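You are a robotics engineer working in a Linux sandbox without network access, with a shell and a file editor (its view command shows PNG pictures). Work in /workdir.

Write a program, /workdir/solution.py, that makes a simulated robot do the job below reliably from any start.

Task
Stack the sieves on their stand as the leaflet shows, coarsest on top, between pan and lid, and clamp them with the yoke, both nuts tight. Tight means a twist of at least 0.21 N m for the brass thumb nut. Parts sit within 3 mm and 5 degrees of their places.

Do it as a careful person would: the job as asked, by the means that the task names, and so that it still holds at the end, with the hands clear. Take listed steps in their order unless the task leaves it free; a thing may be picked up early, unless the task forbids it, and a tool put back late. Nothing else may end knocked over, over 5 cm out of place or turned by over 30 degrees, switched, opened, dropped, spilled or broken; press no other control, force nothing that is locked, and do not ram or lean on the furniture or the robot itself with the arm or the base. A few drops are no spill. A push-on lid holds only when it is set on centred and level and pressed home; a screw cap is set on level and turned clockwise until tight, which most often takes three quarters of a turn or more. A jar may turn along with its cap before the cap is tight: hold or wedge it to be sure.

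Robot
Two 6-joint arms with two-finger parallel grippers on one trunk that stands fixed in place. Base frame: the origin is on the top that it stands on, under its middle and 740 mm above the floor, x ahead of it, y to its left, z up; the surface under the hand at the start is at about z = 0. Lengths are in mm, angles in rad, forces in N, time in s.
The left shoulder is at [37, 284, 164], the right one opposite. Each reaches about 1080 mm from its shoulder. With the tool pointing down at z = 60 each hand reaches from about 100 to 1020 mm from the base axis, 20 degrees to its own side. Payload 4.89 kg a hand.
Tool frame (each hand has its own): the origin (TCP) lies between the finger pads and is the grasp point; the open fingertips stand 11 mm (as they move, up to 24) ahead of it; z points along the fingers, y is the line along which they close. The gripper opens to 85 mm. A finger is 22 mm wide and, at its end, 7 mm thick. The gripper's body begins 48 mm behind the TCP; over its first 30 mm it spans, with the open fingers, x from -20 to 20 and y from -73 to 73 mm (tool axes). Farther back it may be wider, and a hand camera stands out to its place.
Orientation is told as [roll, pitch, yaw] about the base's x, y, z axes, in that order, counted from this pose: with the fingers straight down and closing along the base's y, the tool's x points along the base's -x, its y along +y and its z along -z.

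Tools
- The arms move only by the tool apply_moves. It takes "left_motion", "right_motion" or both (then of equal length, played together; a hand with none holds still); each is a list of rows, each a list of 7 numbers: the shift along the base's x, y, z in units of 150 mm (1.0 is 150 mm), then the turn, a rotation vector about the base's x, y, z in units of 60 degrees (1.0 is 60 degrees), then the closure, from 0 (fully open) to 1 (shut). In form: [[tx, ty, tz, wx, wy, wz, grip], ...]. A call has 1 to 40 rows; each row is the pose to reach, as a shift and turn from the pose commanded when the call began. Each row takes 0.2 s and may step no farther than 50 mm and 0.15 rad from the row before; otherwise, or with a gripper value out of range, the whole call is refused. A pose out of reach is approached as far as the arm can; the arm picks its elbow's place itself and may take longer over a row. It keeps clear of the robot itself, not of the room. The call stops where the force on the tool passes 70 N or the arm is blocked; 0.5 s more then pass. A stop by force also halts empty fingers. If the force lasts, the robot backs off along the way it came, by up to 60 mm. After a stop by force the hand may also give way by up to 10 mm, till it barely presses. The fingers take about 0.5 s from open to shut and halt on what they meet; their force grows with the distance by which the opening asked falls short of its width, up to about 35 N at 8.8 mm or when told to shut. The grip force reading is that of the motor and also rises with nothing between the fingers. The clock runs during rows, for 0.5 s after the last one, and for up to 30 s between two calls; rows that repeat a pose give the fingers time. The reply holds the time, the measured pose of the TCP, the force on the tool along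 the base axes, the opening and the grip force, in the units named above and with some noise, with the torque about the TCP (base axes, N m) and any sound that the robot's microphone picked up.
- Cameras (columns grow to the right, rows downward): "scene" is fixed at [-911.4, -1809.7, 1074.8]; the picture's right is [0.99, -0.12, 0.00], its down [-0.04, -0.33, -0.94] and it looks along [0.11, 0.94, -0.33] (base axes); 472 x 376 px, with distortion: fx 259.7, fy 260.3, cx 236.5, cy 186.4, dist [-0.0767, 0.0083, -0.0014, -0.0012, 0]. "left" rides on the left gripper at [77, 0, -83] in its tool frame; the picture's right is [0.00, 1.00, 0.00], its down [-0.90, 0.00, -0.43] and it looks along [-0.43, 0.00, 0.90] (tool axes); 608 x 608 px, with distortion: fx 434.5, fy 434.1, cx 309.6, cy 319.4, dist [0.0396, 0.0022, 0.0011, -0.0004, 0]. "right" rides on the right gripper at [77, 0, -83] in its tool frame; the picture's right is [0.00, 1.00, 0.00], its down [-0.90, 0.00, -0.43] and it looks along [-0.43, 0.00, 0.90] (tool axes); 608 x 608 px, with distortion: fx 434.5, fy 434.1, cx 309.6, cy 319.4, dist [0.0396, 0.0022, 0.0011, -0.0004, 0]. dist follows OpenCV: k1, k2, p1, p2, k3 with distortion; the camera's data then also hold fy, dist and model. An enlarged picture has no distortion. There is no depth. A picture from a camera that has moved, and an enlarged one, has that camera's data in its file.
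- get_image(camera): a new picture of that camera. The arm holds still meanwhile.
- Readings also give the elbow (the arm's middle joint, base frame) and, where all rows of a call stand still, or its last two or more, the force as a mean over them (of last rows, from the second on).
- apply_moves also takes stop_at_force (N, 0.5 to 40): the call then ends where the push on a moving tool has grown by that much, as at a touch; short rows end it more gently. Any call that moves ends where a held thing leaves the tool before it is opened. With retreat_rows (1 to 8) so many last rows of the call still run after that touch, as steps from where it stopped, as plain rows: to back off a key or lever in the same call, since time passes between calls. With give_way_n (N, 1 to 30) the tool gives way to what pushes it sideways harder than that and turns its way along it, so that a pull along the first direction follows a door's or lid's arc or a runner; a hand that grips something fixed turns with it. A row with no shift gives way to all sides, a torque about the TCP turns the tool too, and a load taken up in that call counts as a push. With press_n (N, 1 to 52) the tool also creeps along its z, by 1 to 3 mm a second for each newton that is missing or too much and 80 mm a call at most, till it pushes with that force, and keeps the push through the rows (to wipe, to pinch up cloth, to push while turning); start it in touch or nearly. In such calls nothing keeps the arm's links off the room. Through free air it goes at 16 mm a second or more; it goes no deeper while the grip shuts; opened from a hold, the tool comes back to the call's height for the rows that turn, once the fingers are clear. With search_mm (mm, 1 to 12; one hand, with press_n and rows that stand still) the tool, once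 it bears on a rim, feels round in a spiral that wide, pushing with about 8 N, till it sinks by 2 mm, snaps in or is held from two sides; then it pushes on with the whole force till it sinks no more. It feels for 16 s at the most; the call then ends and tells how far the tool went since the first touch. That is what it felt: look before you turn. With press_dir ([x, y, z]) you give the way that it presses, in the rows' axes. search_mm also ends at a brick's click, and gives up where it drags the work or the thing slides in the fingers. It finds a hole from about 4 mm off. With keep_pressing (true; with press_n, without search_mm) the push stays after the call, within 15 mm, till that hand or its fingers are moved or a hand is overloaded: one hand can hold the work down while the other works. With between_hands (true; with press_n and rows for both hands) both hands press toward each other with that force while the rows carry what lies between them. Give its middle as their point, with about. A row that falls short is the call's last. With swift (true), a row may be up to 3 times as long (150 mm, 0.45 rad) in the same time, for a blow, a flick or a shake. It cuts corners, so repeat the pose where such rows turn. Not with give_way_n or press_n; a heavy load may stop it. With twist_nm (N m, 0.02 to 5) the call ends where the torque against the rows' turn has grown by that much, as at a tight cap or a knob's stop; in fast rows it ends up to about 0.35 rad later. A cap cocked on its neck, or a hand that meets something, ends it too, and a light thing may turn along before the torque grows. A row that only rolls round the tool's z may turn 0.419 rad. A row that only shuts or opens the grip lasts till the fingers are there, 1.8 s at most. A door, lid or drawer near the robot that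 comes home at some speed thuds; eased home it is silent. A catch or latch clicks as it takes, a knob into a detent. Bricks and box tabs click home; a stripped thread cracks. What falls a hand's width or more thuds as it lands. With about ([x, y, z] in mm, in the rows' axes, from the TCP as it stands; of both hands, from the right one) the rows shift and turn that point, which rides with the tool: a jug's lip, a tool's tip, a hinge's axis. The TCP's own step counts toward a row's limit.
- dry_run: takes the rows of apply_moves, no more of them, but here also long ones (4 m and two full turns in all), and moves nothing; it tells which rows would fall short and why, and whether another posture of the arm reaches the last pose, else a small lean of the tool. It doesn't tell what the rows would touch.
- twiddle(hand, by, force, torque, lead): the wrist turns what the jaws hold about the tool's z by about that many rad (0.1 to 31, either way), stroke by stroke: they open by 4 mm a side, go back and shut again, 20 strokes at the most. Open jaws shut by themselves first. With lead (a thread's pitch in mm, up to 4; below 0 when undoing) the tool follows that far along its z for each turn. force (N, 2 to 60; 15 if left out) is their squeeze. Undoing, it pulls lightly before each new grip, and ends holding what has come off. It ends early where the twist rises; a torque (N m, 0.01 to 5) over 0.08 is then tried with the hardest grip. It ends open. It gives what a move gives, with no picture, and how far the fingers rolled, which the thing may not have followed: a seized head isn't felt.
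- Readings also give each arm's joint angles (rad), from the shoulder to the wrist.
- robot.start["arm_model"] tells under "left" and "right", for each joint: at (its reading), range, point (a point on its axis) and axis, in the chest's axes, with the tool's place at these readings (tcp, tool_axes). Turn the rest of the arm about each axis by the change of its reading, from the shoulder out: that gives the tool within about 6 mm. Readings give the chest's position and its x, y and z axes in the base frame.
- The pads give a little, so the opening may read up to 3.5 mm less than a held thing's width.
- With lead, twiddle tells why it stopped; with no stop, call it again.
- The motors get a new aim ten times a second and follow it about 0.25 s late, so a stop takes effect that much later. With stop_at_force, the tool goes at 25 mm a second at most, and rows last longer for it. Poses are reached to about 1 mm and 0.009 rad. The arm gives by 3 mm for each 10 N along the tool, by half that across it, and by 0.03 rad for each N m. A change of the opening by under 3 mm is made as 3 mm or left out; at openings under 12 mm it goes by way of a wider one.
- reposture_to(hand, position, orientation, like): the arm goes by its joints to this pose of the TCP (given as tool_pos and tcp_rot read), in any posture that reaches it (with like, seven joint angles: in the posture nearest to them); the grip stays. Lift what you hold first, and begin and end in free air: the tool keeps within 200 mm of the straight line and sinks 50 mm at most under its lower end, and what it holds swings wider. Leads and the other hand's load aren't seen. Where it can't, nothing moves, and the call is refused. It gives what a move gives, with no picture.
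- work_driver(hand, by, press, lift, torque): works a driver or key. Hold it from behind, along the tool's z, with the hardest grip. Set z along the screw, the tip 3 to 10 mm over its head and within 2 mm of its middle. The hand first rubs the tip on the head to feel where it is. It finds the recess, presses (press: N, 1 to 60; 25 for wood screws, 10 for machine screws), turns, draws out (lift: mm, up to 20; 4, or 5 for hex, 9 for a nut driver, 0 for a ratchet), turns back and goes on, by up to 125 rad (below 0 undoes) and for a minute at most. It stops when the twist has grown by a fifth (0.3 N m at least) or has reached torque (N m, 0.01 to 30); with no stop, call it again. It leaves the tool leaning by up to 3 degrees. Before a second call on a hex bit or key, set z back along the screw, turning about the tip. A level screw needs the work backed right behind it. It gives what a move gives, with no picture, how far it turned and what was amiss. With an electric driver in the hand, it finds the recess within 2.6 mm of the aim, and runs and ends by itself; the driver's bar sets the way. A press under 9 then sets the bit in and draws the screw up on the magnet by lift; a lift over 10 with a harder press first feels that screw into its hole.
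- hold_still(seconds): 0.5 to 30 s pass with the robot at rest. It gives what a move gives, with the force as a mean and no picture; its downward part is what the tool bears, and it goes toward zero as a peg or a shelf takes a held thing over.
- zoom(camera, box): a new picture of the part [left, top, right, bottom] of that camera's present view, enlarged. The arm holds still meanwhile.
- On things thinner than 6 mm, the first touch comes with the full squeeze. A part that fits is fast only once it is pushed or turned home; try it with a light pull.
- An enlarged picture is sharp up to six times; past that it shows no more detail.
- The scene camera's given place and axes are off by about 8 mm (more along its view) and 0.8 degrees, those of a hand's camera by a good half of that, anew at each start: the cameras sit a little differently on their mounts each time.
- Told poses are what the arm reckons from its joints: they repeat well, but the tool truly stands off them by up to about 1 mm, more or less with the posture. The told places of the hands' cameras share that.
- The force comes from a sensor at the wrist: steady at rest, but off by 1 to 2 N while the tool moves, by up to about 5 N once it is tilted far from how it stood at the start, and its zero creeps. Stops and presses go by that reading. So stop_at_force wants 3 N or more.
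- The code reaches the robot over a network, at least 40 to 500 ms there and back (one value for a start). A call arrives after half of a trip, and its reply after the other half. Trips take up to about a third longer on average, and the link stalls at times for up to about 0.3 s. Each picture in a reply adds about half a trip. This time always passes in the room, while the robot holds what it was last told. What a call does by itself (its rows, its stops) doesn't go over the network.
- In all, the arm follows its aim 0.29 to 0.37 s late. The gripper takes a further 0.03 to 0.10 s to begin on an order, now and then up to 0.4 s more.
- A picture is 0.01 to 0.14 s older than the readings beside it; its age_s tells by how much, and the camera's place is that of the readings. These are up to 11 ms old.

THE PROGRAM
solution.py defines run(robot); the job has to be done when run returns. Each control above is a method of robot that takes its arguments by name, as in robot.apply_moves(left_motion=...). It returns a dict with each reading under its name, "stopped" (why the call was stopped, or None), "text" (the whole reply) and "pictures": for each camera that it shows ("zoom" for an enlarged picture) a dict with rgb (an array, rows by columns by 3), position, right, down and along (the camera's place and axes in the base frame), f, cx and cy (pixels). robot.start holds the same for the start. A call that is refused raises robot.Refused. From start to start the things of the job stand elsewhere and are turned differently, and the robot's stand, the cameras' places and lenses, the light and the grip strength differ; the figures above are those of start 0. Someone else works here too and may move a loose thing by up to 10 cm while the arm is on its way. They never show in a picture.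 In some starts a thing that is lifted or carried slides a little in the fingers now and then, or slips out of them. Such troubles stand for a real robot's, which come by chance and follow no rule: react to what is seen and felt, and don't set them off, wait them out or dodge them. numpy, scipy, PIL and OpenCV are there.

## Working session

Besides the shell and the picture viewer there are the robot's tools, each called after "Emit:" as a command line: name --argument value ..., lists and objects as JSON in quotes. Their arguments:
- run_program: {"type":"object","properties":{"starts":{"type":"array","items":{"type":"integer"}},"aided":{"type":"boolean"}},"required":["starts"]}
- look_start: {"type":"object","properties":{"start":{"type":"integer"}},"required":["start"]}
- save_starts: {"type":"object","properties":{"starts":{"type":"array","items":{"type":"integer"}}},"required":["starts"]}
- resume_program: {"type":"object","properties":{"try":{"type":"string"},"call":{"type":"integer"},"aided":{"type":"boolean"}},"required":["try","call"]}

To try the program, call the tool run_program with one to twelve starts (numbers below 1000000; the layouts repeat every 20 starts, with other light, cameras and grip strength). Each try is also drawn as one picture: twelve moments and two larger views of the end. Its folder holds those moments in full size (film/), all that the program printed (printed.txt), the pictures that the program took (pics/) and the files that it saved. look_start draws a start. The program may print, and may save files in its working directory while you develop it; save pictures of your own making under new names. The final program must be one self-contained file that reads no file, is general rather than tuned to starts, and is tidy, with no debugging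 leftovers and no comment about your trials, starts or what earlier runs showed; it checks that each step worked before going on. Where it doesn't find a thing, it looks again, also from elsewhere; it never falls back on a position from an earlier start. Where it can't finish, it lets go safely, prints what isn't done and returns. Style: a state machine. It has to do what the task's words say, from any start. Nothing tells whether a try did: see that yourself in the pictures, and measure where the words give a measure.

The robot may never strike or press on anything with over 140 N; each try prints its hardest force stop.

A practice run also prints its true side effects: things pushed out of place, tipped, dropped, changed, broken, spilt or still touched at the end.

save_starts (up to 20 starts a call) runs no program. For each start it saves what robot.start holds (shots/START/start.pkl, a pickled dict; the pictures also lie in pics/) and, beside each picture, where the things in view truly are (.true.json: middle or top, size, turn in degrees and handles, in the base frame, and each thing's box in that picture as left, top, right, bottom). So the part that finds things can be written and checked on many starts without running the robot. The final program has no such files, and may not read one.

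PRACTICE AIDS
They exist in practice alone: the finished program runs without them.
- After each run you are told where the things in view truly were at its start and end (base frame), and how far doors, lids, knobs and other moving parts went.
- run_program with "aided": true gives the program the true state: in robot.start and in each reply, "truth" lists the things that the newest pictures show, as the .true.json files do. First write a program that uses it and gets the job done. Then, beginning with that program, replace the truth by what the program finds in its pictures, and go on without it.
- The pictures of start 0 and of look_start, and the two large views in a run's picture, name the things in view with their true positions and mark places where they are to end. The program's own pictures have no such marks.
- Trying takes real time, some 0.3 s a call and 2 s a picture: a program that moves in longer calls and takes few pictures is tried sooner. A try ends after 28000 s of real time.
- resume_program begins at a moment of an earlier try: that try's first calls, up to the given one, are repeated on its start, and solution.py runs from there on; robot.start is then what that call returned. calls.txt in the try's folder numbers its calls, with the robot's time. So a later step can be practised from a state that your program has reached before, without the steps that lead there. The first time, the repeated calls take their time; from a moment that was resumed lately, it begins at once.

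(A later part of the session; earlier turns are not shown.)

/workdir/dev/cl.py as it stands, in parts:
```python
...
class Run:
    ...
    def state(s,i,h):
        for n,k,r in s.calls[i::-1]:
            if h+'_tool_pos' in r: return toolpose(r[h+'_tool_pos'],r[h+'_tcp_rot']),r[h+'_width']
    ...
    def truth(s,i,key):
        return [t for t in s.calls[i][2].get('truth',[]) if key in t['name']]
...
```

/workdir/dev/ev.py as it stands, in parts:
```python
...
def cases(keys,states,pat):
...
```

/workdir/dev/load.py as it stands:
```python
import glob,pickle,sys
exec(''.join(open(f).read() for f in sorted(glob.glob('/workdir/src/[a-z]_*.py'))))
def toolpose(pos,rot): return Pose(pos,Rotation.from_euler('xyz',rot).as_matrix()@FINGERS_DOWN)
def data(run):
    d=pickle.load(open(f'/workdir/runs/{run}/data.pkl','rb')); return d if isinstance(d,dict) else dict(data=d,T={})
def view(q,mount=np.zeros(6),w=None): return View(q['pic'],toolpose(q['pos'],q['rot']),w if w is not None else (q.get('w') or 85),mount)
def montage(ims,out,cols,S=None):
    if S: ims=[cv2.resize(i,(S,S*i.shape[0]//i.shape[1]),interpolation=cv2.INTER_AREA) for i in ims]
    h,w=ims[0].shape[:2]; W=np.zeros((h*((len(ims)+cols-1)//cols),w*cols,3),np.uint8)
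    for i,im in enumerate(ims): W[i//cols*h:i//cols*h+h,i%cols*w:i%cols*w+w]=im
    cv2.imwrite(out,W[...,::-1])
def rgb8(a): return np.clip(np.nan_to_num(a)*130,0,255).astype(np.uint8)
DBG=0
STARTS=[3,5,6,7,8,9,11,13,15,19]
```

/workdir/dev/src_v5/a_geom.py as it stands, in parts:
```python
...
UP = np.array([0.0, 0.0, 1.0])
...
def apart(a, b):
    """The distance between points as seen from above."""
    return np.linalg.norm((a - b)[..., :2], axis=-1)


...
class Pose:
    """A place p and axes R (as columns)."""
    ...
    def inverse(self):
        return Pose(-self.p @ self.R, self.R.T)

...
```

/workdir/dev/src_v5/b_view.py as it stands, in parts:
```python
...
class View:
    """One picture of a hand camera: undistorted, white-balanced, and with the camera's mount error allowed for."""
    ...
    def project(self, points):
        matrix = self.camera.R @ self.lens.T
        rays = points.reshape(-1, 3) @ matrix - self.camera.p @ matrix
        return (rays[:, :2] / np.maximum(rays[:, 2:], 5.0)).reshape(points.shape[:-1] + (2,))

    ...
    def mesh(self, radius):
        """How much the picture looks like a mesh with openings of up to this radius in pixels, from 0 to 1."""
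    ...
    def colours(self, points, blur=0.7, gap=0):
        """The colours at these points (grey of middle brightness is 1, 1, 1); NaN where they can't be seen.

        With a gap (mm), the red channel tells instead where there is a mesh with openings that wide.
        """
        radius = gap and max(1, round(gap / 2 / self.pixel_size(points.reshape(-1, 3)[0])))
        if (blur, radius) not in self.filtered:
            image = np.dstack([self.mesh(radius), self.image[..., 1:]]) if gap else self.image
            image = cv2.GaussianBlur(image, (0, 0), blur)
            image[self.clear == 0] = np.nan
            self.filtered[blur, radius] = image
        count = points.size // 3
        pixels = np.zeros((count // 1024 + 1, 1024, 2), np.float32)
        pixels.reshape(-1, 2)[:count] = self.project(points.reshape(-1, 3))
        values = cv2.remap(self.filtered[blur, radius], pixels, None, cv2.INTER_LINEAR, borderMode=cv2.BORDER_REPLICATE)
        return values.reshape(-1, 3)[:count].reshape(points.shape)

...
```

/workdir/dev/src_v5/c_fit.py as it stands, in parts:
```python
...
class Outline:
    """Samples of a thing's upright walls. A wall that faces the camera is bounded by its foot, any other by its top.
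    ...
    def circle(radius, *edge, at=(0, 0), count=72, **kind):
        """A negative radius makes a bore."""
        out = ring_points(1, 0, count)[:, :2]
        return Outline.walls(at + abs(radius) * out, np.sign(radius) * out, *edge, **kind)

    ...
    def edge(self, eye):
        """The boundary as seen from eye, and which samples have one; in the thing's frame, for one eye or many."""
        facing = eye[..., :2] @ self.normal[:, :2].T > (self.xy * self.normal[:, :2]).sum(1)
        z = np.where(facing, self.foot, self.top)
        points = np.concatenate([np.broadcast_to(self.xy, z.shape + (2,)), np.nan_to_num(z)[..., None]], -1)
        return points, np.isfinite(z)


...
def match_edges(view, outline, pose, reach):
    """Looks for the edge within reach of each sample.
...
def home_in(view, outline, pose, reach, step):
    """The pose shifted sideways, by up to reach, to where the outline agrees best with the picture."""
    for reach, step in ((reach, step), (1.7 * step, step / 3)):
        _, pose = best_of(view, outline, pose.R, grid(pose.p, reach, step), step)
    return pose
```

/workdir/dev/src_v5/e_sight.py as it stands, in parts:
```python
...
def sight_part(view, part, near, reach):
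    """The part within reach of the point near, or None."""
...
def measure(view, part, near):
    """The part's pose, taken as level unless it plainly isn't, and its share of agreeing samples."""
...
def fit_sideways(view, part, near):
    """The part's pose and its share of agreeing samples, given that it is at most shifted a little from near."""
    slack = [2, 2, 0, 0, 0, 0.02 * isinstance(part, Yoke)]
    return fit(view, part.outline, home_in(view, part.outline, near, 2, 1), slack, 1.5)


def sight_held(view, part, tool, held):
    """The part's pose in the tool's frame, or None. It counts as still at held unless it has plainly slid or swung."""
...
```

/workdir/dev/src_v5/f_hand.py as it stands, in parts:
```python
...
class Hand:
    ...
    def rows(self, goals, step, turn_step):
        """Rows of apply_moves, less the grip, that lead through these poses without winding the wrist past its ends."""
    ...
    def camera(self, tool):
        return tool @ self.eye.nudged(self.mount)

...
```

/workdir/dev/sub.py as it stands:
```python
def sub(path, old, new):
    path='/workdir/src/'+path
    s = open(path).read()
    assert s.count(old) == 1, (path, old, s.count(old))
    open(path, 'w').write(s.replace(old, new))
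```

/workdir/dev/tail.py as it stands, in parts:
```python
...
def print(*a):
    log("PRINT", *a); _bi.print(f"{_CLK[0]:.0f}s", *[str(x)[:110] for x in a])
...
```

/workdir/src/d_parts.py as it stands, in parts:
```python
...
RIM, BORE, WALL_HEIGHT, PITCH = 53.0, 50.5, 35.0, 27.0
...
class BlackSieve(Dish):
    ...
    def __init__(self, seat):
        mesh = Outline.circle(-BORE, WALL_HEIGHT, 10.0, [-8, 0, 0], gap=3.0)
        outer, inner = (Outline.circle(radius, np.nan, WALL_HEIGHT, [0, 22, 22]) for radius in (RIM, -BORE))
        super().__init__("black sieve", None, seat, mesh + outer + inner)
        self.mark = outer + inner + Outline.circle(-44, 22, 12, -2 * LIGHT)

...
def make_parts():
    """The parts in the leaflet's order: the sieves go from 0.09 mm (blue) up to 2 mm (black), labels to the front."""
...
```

View /workdir/pics/m.png

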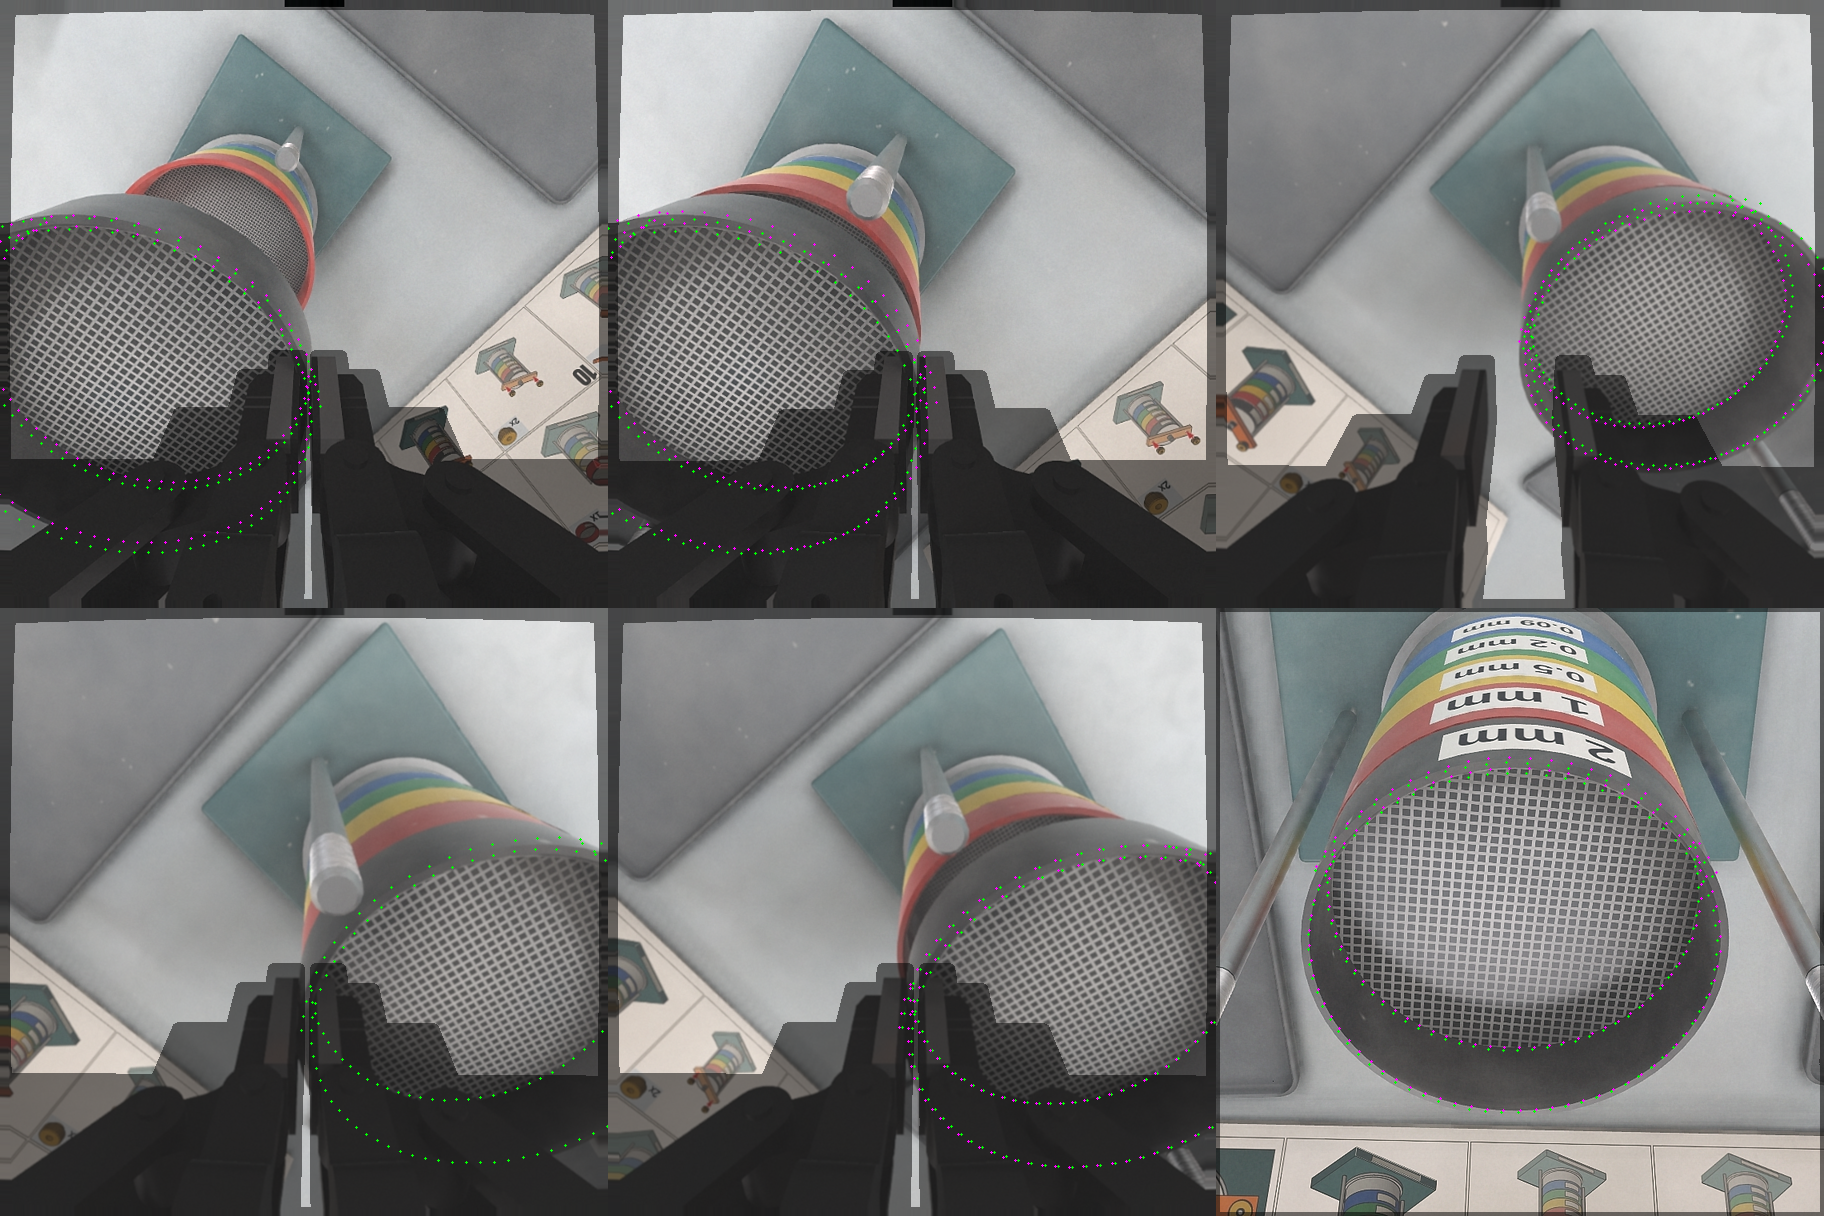

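```bash
cd /workdir && export OMP_NUM_THREADS=1 && cat > dev/mkblack.py <<'E'
exec(open('/workdir/dev/ev.py').read().split("if __name__")[0])
D=[]
for R,i,n,part,tp,t in cases(['black'],['find','read_label','approach','grip','carry','aim','inspect'],['016','017','019','020','021','025','026','027']):
    if R.name=='025_start133' and n['state'] in('find','read_label'): continue
    v=R.nview(i); tool,w=R.state(i,n['hand']); st=n['state']; kind=R.calls[i][0]
    if t['tilt']>25: continue
    if st in('carry','aim') and (kind=='zoom' or not n['gripped']): continue
    if st in('approach','grip') and apart(n['pose'].p,tp)>8: continue
    if st in('find','read_label','inspect') and (kind!='zoom' or np.linalg.norm(v.project(tp+17*UP)-304)>70): continue
    s=R.truth(i,'stand'); off=np.zeros(3)
    nn=R.notes[i]; p=R.calls[i][2]['pictures']; p=next(iter(p.values()))
    D.append(dict(name=R.name,i=i,st=st,pic=p,tool=(tool.p,tool.R),w=w,mount=nn['mount'],gripped=nn['gripped'],pose=nn['pose'],tp=tp,t=t,stand=nn['stand']))
pickle.dump(D,open('/workdir/dev/black.pkl','wb'))
import collections; print(collections.Counter((d['st'],d['tp'][2]>100) for d in D))
E
time python3 dev/mkblack.py
cat > dev/evb.py <<'E'
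exec(open('/workdir/dev/cl.py').read())
D=pickle.load(open('/workdir/dev/black.pkl','rb'))
def evaluate(part,states,verbose=True,every=1):
    rng=np.random.default_rng(0); E={}
    for d in D[::every]:
        st=d['st']
        if st not in states: continue
        tool=Pose(*d['tool']); v=View({**d['pic'],'rgb':cv2.imdecode(d['pic']['rgb'],1)},tool,d['w'],d['mount']); tp=d['tp']; t=d['t']; sh=0
        if st in('carry','aim'):
            # start from a held pose that is right to within the truth's rounding
            h=sight_held(v,part,tool,Pose(*d['gripped'])); p=h and tool@h
            sh=p and fit_sideways(v,part,p)[1]
        elif st=='approach':
            p,sh=measure(v,part,home_in(v,part.outline,Pose(*d['pose']),8,2))
        elif st=='grip':
            p,sh=fit_sideways(v,part,Pose(*d['pose']))
        else:
            p=sight_part(v,part,tp+rng.uniform(-5,5,3)*[1,1,.8],14); sh=p and fit_sideways(v,part,p)[1]
        e=p and np.r_[p(part.height/2*UP)-t['centre'],np.degrees(p.tilt)-t['tilt']]
        if p:
            ray=(tp-v.camera.p)*[1,1,0]; ray/=np.linalg.norm(ray)
            e=np.r_[e[:3]@ray,e[:3]@np.cross(UP,ray),e[2:]]
        bad=p is None or np.hypot(*e[:2])>3 or abs(e[2])>2.5 or abs(e[3])>3
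        E.setdefault((st,'high' if tp[2]>100 else 'tray'),[]).append((e,sh,bad))
        if bad and verbose: print('  ',d['name'],d['i'],st,None if p is None else np.round(e,1),'tilt',t['tilt'],sh and round(sh,2))
    for k,e in sorted(E.items()):
        g=np.array([x[0] for x in e if x[0] is not None]); s=[x[1] for x in e if x[0] is not None]
        print(k,'n',len(e),'bad',sum(x[2] for x in e),'mean',np.round(g.mean(0),1),'sd',np.round(g.std(0),2),'rms xy',np.round(np.sqrt((g[:,:2]**2).sum(1).mean()),2),'share min/med',np.round([min(s),np.median(s)],2))
if __name__=='__main__':
    evaluate(make_parts()[5],sys.argv[1].split(','))
E
time python3 dev/evb.py approach,grip,carry,aim,inspect,read_label
```

```text
Counter({('read_label', np.False_): 85, ('carry', np.True_): 79, ('find', np.False_): 76, ('aim', np.True_): 75, ('inspect', np.True_): 72, ('approach', np.False_): 70, ('grip', np.False_): 67, ('read_label', np.True_): 24, ('approach', np.True_): 14, ('grip', np.True_): 12, ('find', np.True_): 10})
   016_start101 359 carry [ 3.8 -1.2  0.4 -2.7] tilt 3 0.21
   016_start101 361 aim [ 3.3 -1.2  0.6 -2.8] tilt 3 0.19
   016_start101 398 read_label [-2.8 -1.4  4.7  1.6] tilt 11 0.53
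   016_start101 418 read_label [-4.9 -0.4  7.1  0.7] tilt 7 0.63
   016_start101 421 read_label [-4.9 -0.3  7.  -1. ] tilt 7 0.65
   016_start101 468 approach [-1.1 -1.7  3.7 -0. ] tilt 7 0.49
   016_start101 472 grip [ 4.5 -1.3 -3.6 -1.3] tilt 7 0.32
   016_start101 476 carry [ 5.5 -1.4 -4.3 -1.8] tilt 2 0.32
   016_start101 478 aim [ 5.3 -1.1 -3.8 -1.7] tilt 2 0.3
   016_start101 527 read_label [-1.9 -0.1  5.7  1.3] tilt 7 0.52
   016_start101 530 read_label [-5.9 -0.3  7.3 -0.6] tilt 7 0.61
   016_start101 581 approach [ 3.8  3.2 -3.7  2.3] tilt 7 0.54
   016_start101 591 aim [ 2.9  0.3 -2.5  3.3] tilt 2 0.32
   016_start104 246 aim [ 3.2  0.3  0.1 -0.8] tilt 1 0.3
   016_start109 280 grip [-3.   3.4  3.8  0.1] tilt 4 0.41
   016_start109 284 carry [ 0.8  0.2  4.9 -0.7] tilt 1 0.28
   017_start110 307 carry [ 2.1  0.2 -3.2 -3.9] tilt 4 0.36
   017_start111 230 approach [-4.9  2.8 10.5  3. ] tilt 0 0.56
   017_start111 248 approach [ 0.7  0.9 10.8 10.7] tilt 0 0.6
   017_start111 269 approach [-0.7  0.   4.5  0. ] tilt 0 0.5
   017_start111 274 grip [-1.9 -1.4  4.5  0. ] tilt 0 0.56
   017_start111 278 carry [-2.6 -1.1  6.1 -0.7] tilt 1 0.37
   017_start111 280 aim [-5.1 -3.4  5.7 -0.9] tilt 1 0.35
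   017_start111 345 approach [-6.1  3.5 10.8  4.9] tilt 0 0.5
   017_start111 363 approach [-0.8  0.1  3.8  0. ] tilt 0 0.47
   017_start111 367 grip [1.7 2.1 3.8 0. ] tilt 0 0.21
   017_start111 371 carry [ 1.8 -0.2  4.9 -0.5] tilt 1 0.46
   017_start111 373 aim [-1.1 -1.   5.2 -0.8] tilt 1 0.46
   017_start113 384 carry [-0.4 -1.3  2.5 -0.8] tilt 1 0.44
   017_start114 266 carry [-0.8  4.4  0.6  0.1] tilt 0 0.3
   021_start127 270 carry [-2.7 -4.3  1.4  0.4] tilt 0 0.28
   021_start127 272 aim [-2.8 -3.2  1.   0.2] tilt 0 0.3
   021_start128 239 carry [ 3.2 -0.3  0.2  0.1] tilt 0 0.44
   025_start125 318 aim [-2.3  1.9 -0.   0.4] tilt 0 0.45
   025_start125 344 grip [-3.2  1.5  2.4  0. ] tilt 0 0.42
   025_start125 348 carry [-3.3  1.4  3.5 -0.9] tilt 1 0.51
   025_start136 297 approach [-0.3  0.8  2.9  0. ] tilt 0 0.51
   025_start136 302 grip [-1.8 -0.5  2.9  0. ] tilt 0 0.4
   025_start136 306 carry [-2.7 -1.5  3.6  0.2] tilt 0 0.39
   025_start136 308 aim [-2.5 -2.1  3.3  0.3] tilt 0 0.37
   027_start140 362 carry [-1.8 -2.7  1.5  0.3] tilt 0 0.39
   027_start140 410 carry [-2.5  3.   3.4  0.2] tilt 0 0.37
   027_start140 412 aim [-2.   1.3  3.1  0.3] tilt 0 0.32
   027_start144 301 aim [-4.6  1.6  5.  -0.8] tilt 1 0.27
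   027_start144 359 grip [ 0.  -3.   0.2  0. ] tilt 0 0.44
   027_start144 363 carry [-0.6 -3.1  1.3  0.3] tilt 0 0.51
   027_start144 365 aim [-0.  -3.7  0.6  0.3] tilt 0 0.49
   027_start144 427 carry [-1.3  1.3  2.7 -0.8] tilt 1 0.41
('aim', 'high') n 75 bad 12 mean [-0.3 -0.1  0.7 -0.2] sd [1.75 1.25 1.34 0.73] rms xy 2.18 share min/med [0.19 0.45]
('approach', 'high') n 14 bad 3 mean [-0.2 -0.1  0.7  0.1] sd [1.41 1.35 1.78 0.7 ] rms xy 1.96 share min/med [0.47 0.54]
('approach', 'tray') n 70 bad 5 mean [-0.5  0.   0.5  0.3] sd [1.12 0.95 2.3  1.43] rms xy 1.55 share min/med [0.47 0.73]
('carry', 'high') n 79 bad 16 mean [-0.2  0.   0.7 -0.3] sd [1.58 1.39 1.45 0.73] rms xy 2.11 share min/med [0.21 0.46]
('grip', 'high') n 12 bad 4 mean [-0.2 -0.4  0.3  0.2] sd [1.92 1.51 1.68 0.85] rms xy 2.48 share min/med [0.16 0.41]
('grip', 'tray') n 67 bad 3 mean [-0.6  0.1  0.1  0. ] sd [0.87 1.02 0.93 0.02] rms xy 1.46 share min/med [0.21 0.58]
('inspect', 'high') n 72 bad 0 mean [-0.5  0.1  0.3  0. ] sd [0.89 0.76 0.38 0.07] rms xy 1.29 share min/med [0.72 0.83]
('read_label', 'high') n 24 bad 5 mean [-0.8  0.3  1.7  0. ] sd [1.93 0.69 2.47 0.58] rms xy 2.23 share min/med [0.52 0.78]
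('read_label', 'tray') n 85 bad 0 mean [-0.4  0.2  0.9  0. ] sd [0.78 0.84 0.35 0.  ] rms xy 1.25 share min/med [0.47 0.83]
real	1m19.971s
user	0m59.652s
sys	0m21.133s

real	5m55.320s
user	5m53.349s
sys	0m5.461s
```

```bash
cd /workdir && export OMP_NUM_THREADS=1 && cat > /tmp/e.py <<'E'
exec(open('/workdir/dev/sub.py').read())
sub('b_view.py','''With a gap (mm), the red channel tells''','''With a gap (mm), the blue channel tells''')
sub('b_view.py','''np.dstack([self.mesh(radius), self.image[..., 1:]])''','''np.dstack([self.image[..., :2], self.mesh(radius)])''')
sub('d_parts.py','''10.0, [-8, 0, 0], gap=3.0)''','''10.0, [0, 0, -8], gap=3.0)''')
sub('d_parts.py','''WALL_HEIGHT, [0, 22, 22])''','''WALL_HEIGHT, [22, 22, 0])''')
E
python3 /tmp/e.py; cat > dev/t61.py <<'E'
exec(open('/workdir/dev/evb.py').read().split("if __name__")[0])
D=[d for d in D if d['name']!='016_start101']
def variant(k):
    part=make_parts()[5]
    if k=='A': part.outline=part.outline+Outline.circle(RIM,WALL_HEIGHT,8.0,[-5,-5,0])
    if k=='B': part.outline=part.outline+Outline.circle(RIM,WALL_HEIGHT,8.0,[-12,-12,0])
    if k=='C': part.outline=part.outline+Outline.circle(RIM,WALL_HEIGHT,8.0,[-12,-4,0],0.5,count=144)
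    return part
for k in sys.argv[2:]:
    print('==',k); evaluate(variant(k),sys.argv[1].split(','),False)
E
time python3 dev/t61.py grip,aim 0 A B C
```

```text
== 0
('aim', 'high') n 71 bad 11 mean [-0.6  0.   0.9 -0.2] sd [1.57 1.24 1.24 0.51] rms xy 2.08 share min/med [0.19 0.46]
('grip', 'high') n 9 bad 3 mean [-1.  -0.4  0.9  0. ] sd [1.11 1.45 1.21 0.  ] rms xy 2.09 share min/med [0.37 0.43]
('grip', 'tray') n 65 bad 3 mean [-0.6  0.1  0.   0. ] sd [0.87 0.98 0.95 0.02] rms xy 1.43 share min/med [0.23 0.58]
== A
('aim', 'high') n 71 bad 17 mean [-1.4 -0.   0.6  0.1] sd [1.33 1.28 2.42 1.56] rms xy 2.33 share min/med [0.23 0.39]
('grip', 'high') n 9 bad 2 mean [-0.8 -0.4  0.9  0. ] sd [1.09 1.21 1.21 0.  ] rms xy 1.86 share min/med [0.34 0.48]
('grip', 'tray') n 65 bad 3 mean [-0.5  0.1  0.   0. ] sd [1.19 0.92 0.95 0.02] rms xy 1.58 share min/med [0.31 0.45]
== B
('aim', 'high') n 71 bad 22 mean [-1.6 -0.   0.8 -0. ] sd [1.43 1.4  2.25 1.3 ] rms xy 2.55 share min/med [0.28 0.4 ]
('grip', 'high') n 9 bad 2 mean [-0.9 -0.3  0.9  0. ] sd [1.07 1.25 1.21 0.  ] rms xy 1.9 share min/med [0.39 0.48]
('grip', 'tray') n 65 bad 3 mean [-0.5  0.1  0.   0. ] sd [1.15 0.93 0.95 0.02] rms xy 1.56 share min/med [0.29 0.52]
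== C
('aim', 'high') n 71 bad 16 mean [-1.3  0.  -0.2  0.4] sd [1.33 1.23 4.04 2.43] rms xy 2.22 share min/med [0.28 0.51]
('grip', 'high') n 9 bad 1 mean [-0.4 -0.8  0.9  0. ] sd [0.86 0.67 1.21 0.  ] rms xy 1.44 share min/med [0.43 0.57]
('grip', 'tray') n 65 bad 4 mean [-0.3 -0.1  0.   0. ] sd [1.23 0.93 0.94 0.02] rms xy 1.57 share min/med [0.32 0.5 ]
real	3m46.257s
user	3m45.250s
sys	0m6.650s
```

```bash
cd /workdir && export OMP_NUM_THREADS=1 && cat > dev/t62.py <<'E'
exec(open('/workdir/dev/evb.py').read().split("if __name__")[0])
part=make_parts()[5]; sil=Outline.circle(RIM,WALL_HEIGHT,8.0,[-12,-12,0],gap=3.0)
ims=[]
for name,i in [('027_start144',301),('027_start140',410),('021_start127',270),('021_start128',239)]:
    d=[d for d in D if d['name']==name and d['i']==i][0]
    tool=Pose(*d['tool']); v=View({**d['pic'],'rgb':cv2.imdecode(d['pic']['rgb'],1)},tool,d['w'],d['mount'])
    pose=Pose(d['tp']); S=2
    im=cv2.resize(rgb8(v.image*1.3),None,fx=S,fy=S,interpolation=cv2.INTER_CUBIC)
    for o,c in ((Outline(part.outline.rows[:72]),(0,255,0)),(Outline(part.outline.rows[72:]),(255,255,0)),(sil,(0,255,255))):
        o.gap=3.0
        pts,ok=o.edge(pose.inverse()(v.camera.p))
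        for u in v.project(pose(pts[ok])): cv2.circle(im,tuple(np.round(u*S).astype(int).tolist()),2,c,-1)
        _,px,_,_=match_edges(v,o,pose,2.0)
        for u in px: cv2.drawMarker(im,tuple(np.round(u*S).astype(int).tolist()),(255,0,255),cv2.MARKER_CROSS,6)
    c=v.project(pose.p+30*UP)[0]*S; x0=int(np.clip(c-400,0,1216-800))
    ims.append(im[330:1000,x0:x0+800])
montage(ims,'/workdir/pics/m.png',2)
E
python3 dev/t62.py
```

```text
(no output)
```

View /workdir/pics/m.png

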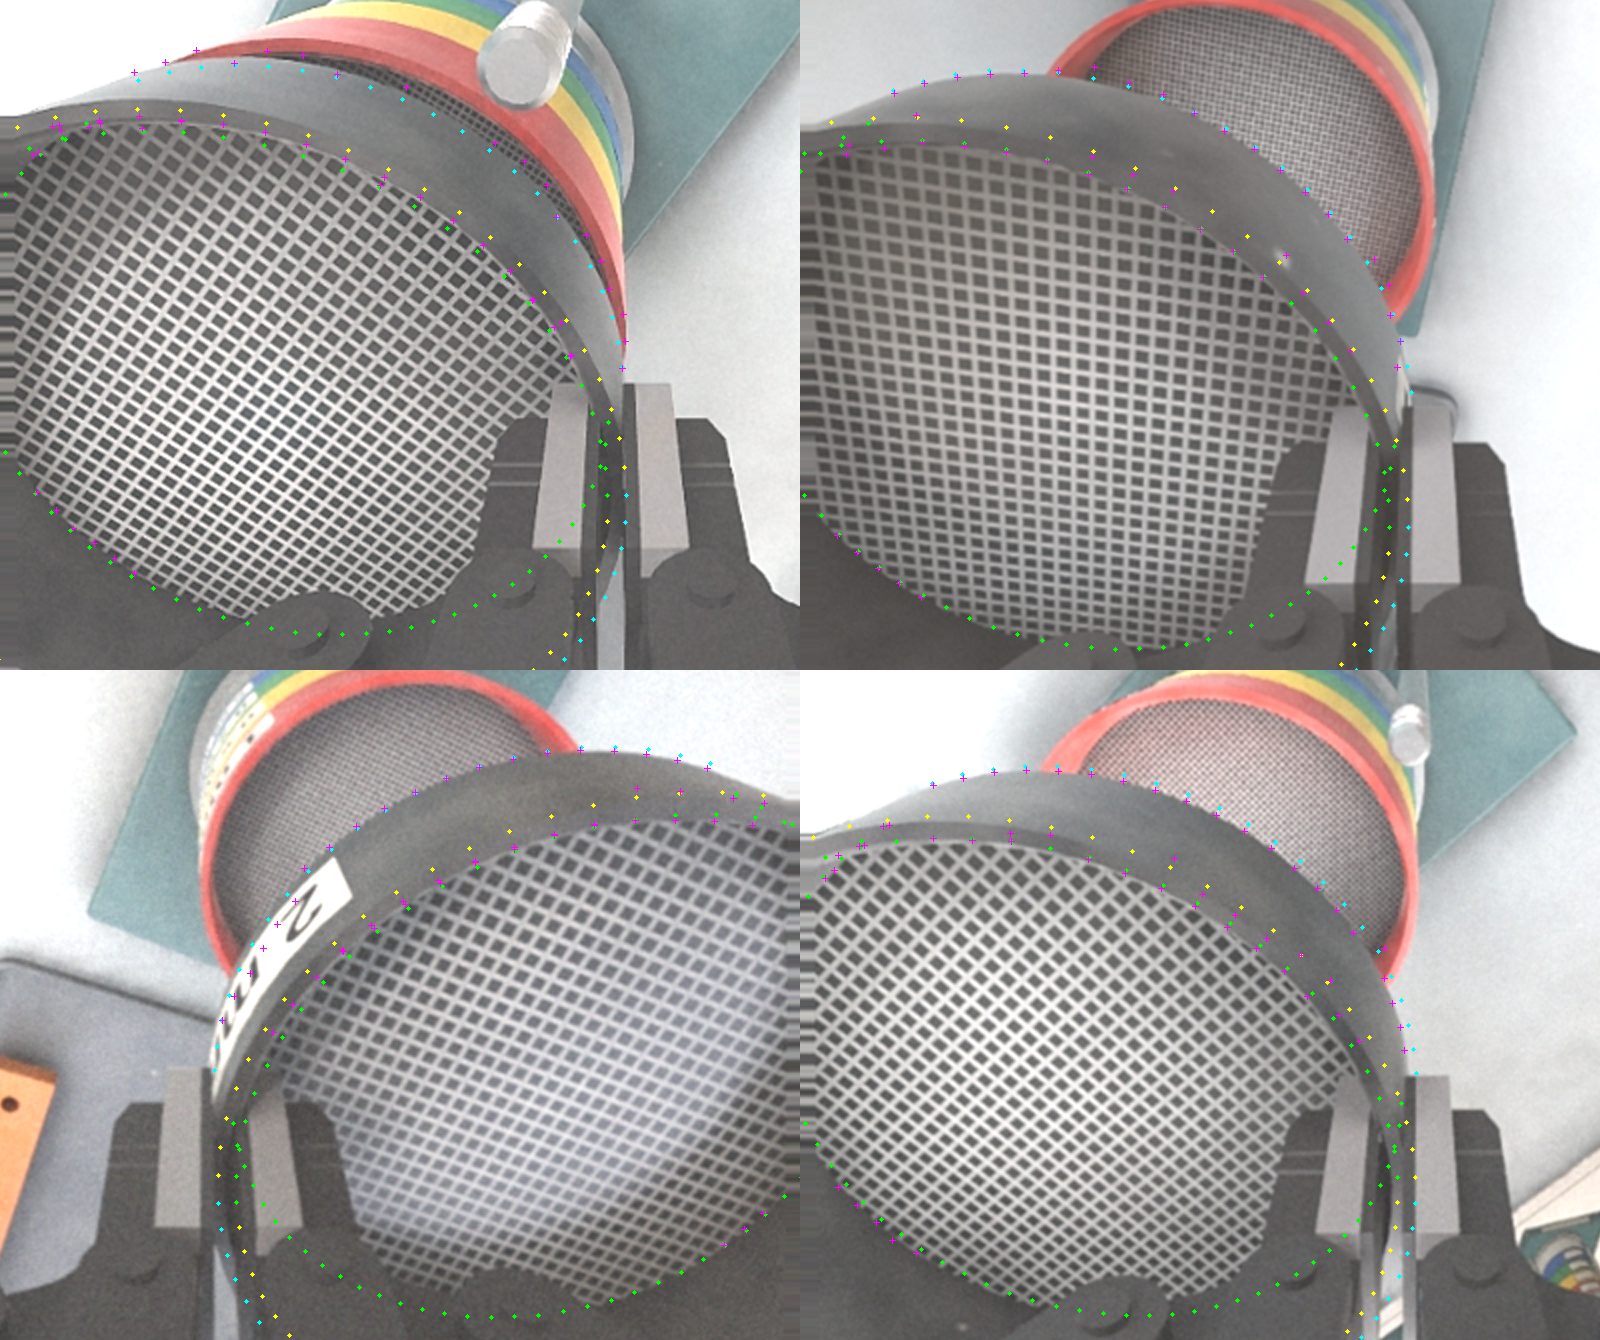

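```bash
cd /workdir && wc -l src/*.py && diff -r src dev/src_v5 | head -80; cat dev/build.sh
```

```text
  109 src/a_geom.py
   93 src/b_view.py
  163 src/c_fit.py
  214 src/d_parts.py
  221 src/e_sight.py
  303 src/f_hand.py
  549 src/g_job.py
 1652 total
diff -r src/b_view.py dev/src_v5/b_view.py
68c68
<         With a gap (mm), the blue channel tells instead where there is a mesh with openings that wide.
---
>         With a gap (mm), the red channel tells instead where there is a mesh with openings that wide.
72c72
<             image = np.dstack([self.image[..., :2], self.mesh(radius)]) if gap else self.image
---
>             image = np.dstack([self.mesh(radius), self.image[..., 1:]]) if gap else self.image
diff -r src/d_parts.py dev/src_v5/d_parts.py
117,118c117,118
<         mesh = Outline.circle(-BORE, WALL_HEIGHT, 10.0, [0, 0, -8], gap=3.0)
<         outer, inner = (Outline.circle(radius, np.nan, WALL_HEIGHT, [22, 22, 0]) for radius in (RIM, -BORE))
---
>         mesh = Outline.circle(-BORE, WALL_HEIGHT, 10.0, [-8, 0, 0], gap=3.0)
>         outer, inner = (Outline.circle(radius, np.nan, WALL_HEIGHT, [0, 22, 22]) for radius in (RIM, -BORE))
#!/bin/sh
cd /workdir; cat src/[a-z]_*.py > solution.py
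[ "$1" = final ] || cat dev/tail.py $1 >> solution.py
python3 -c "import ast;ast.parse(open('solution.py').read())" && wc -l solution.py
```

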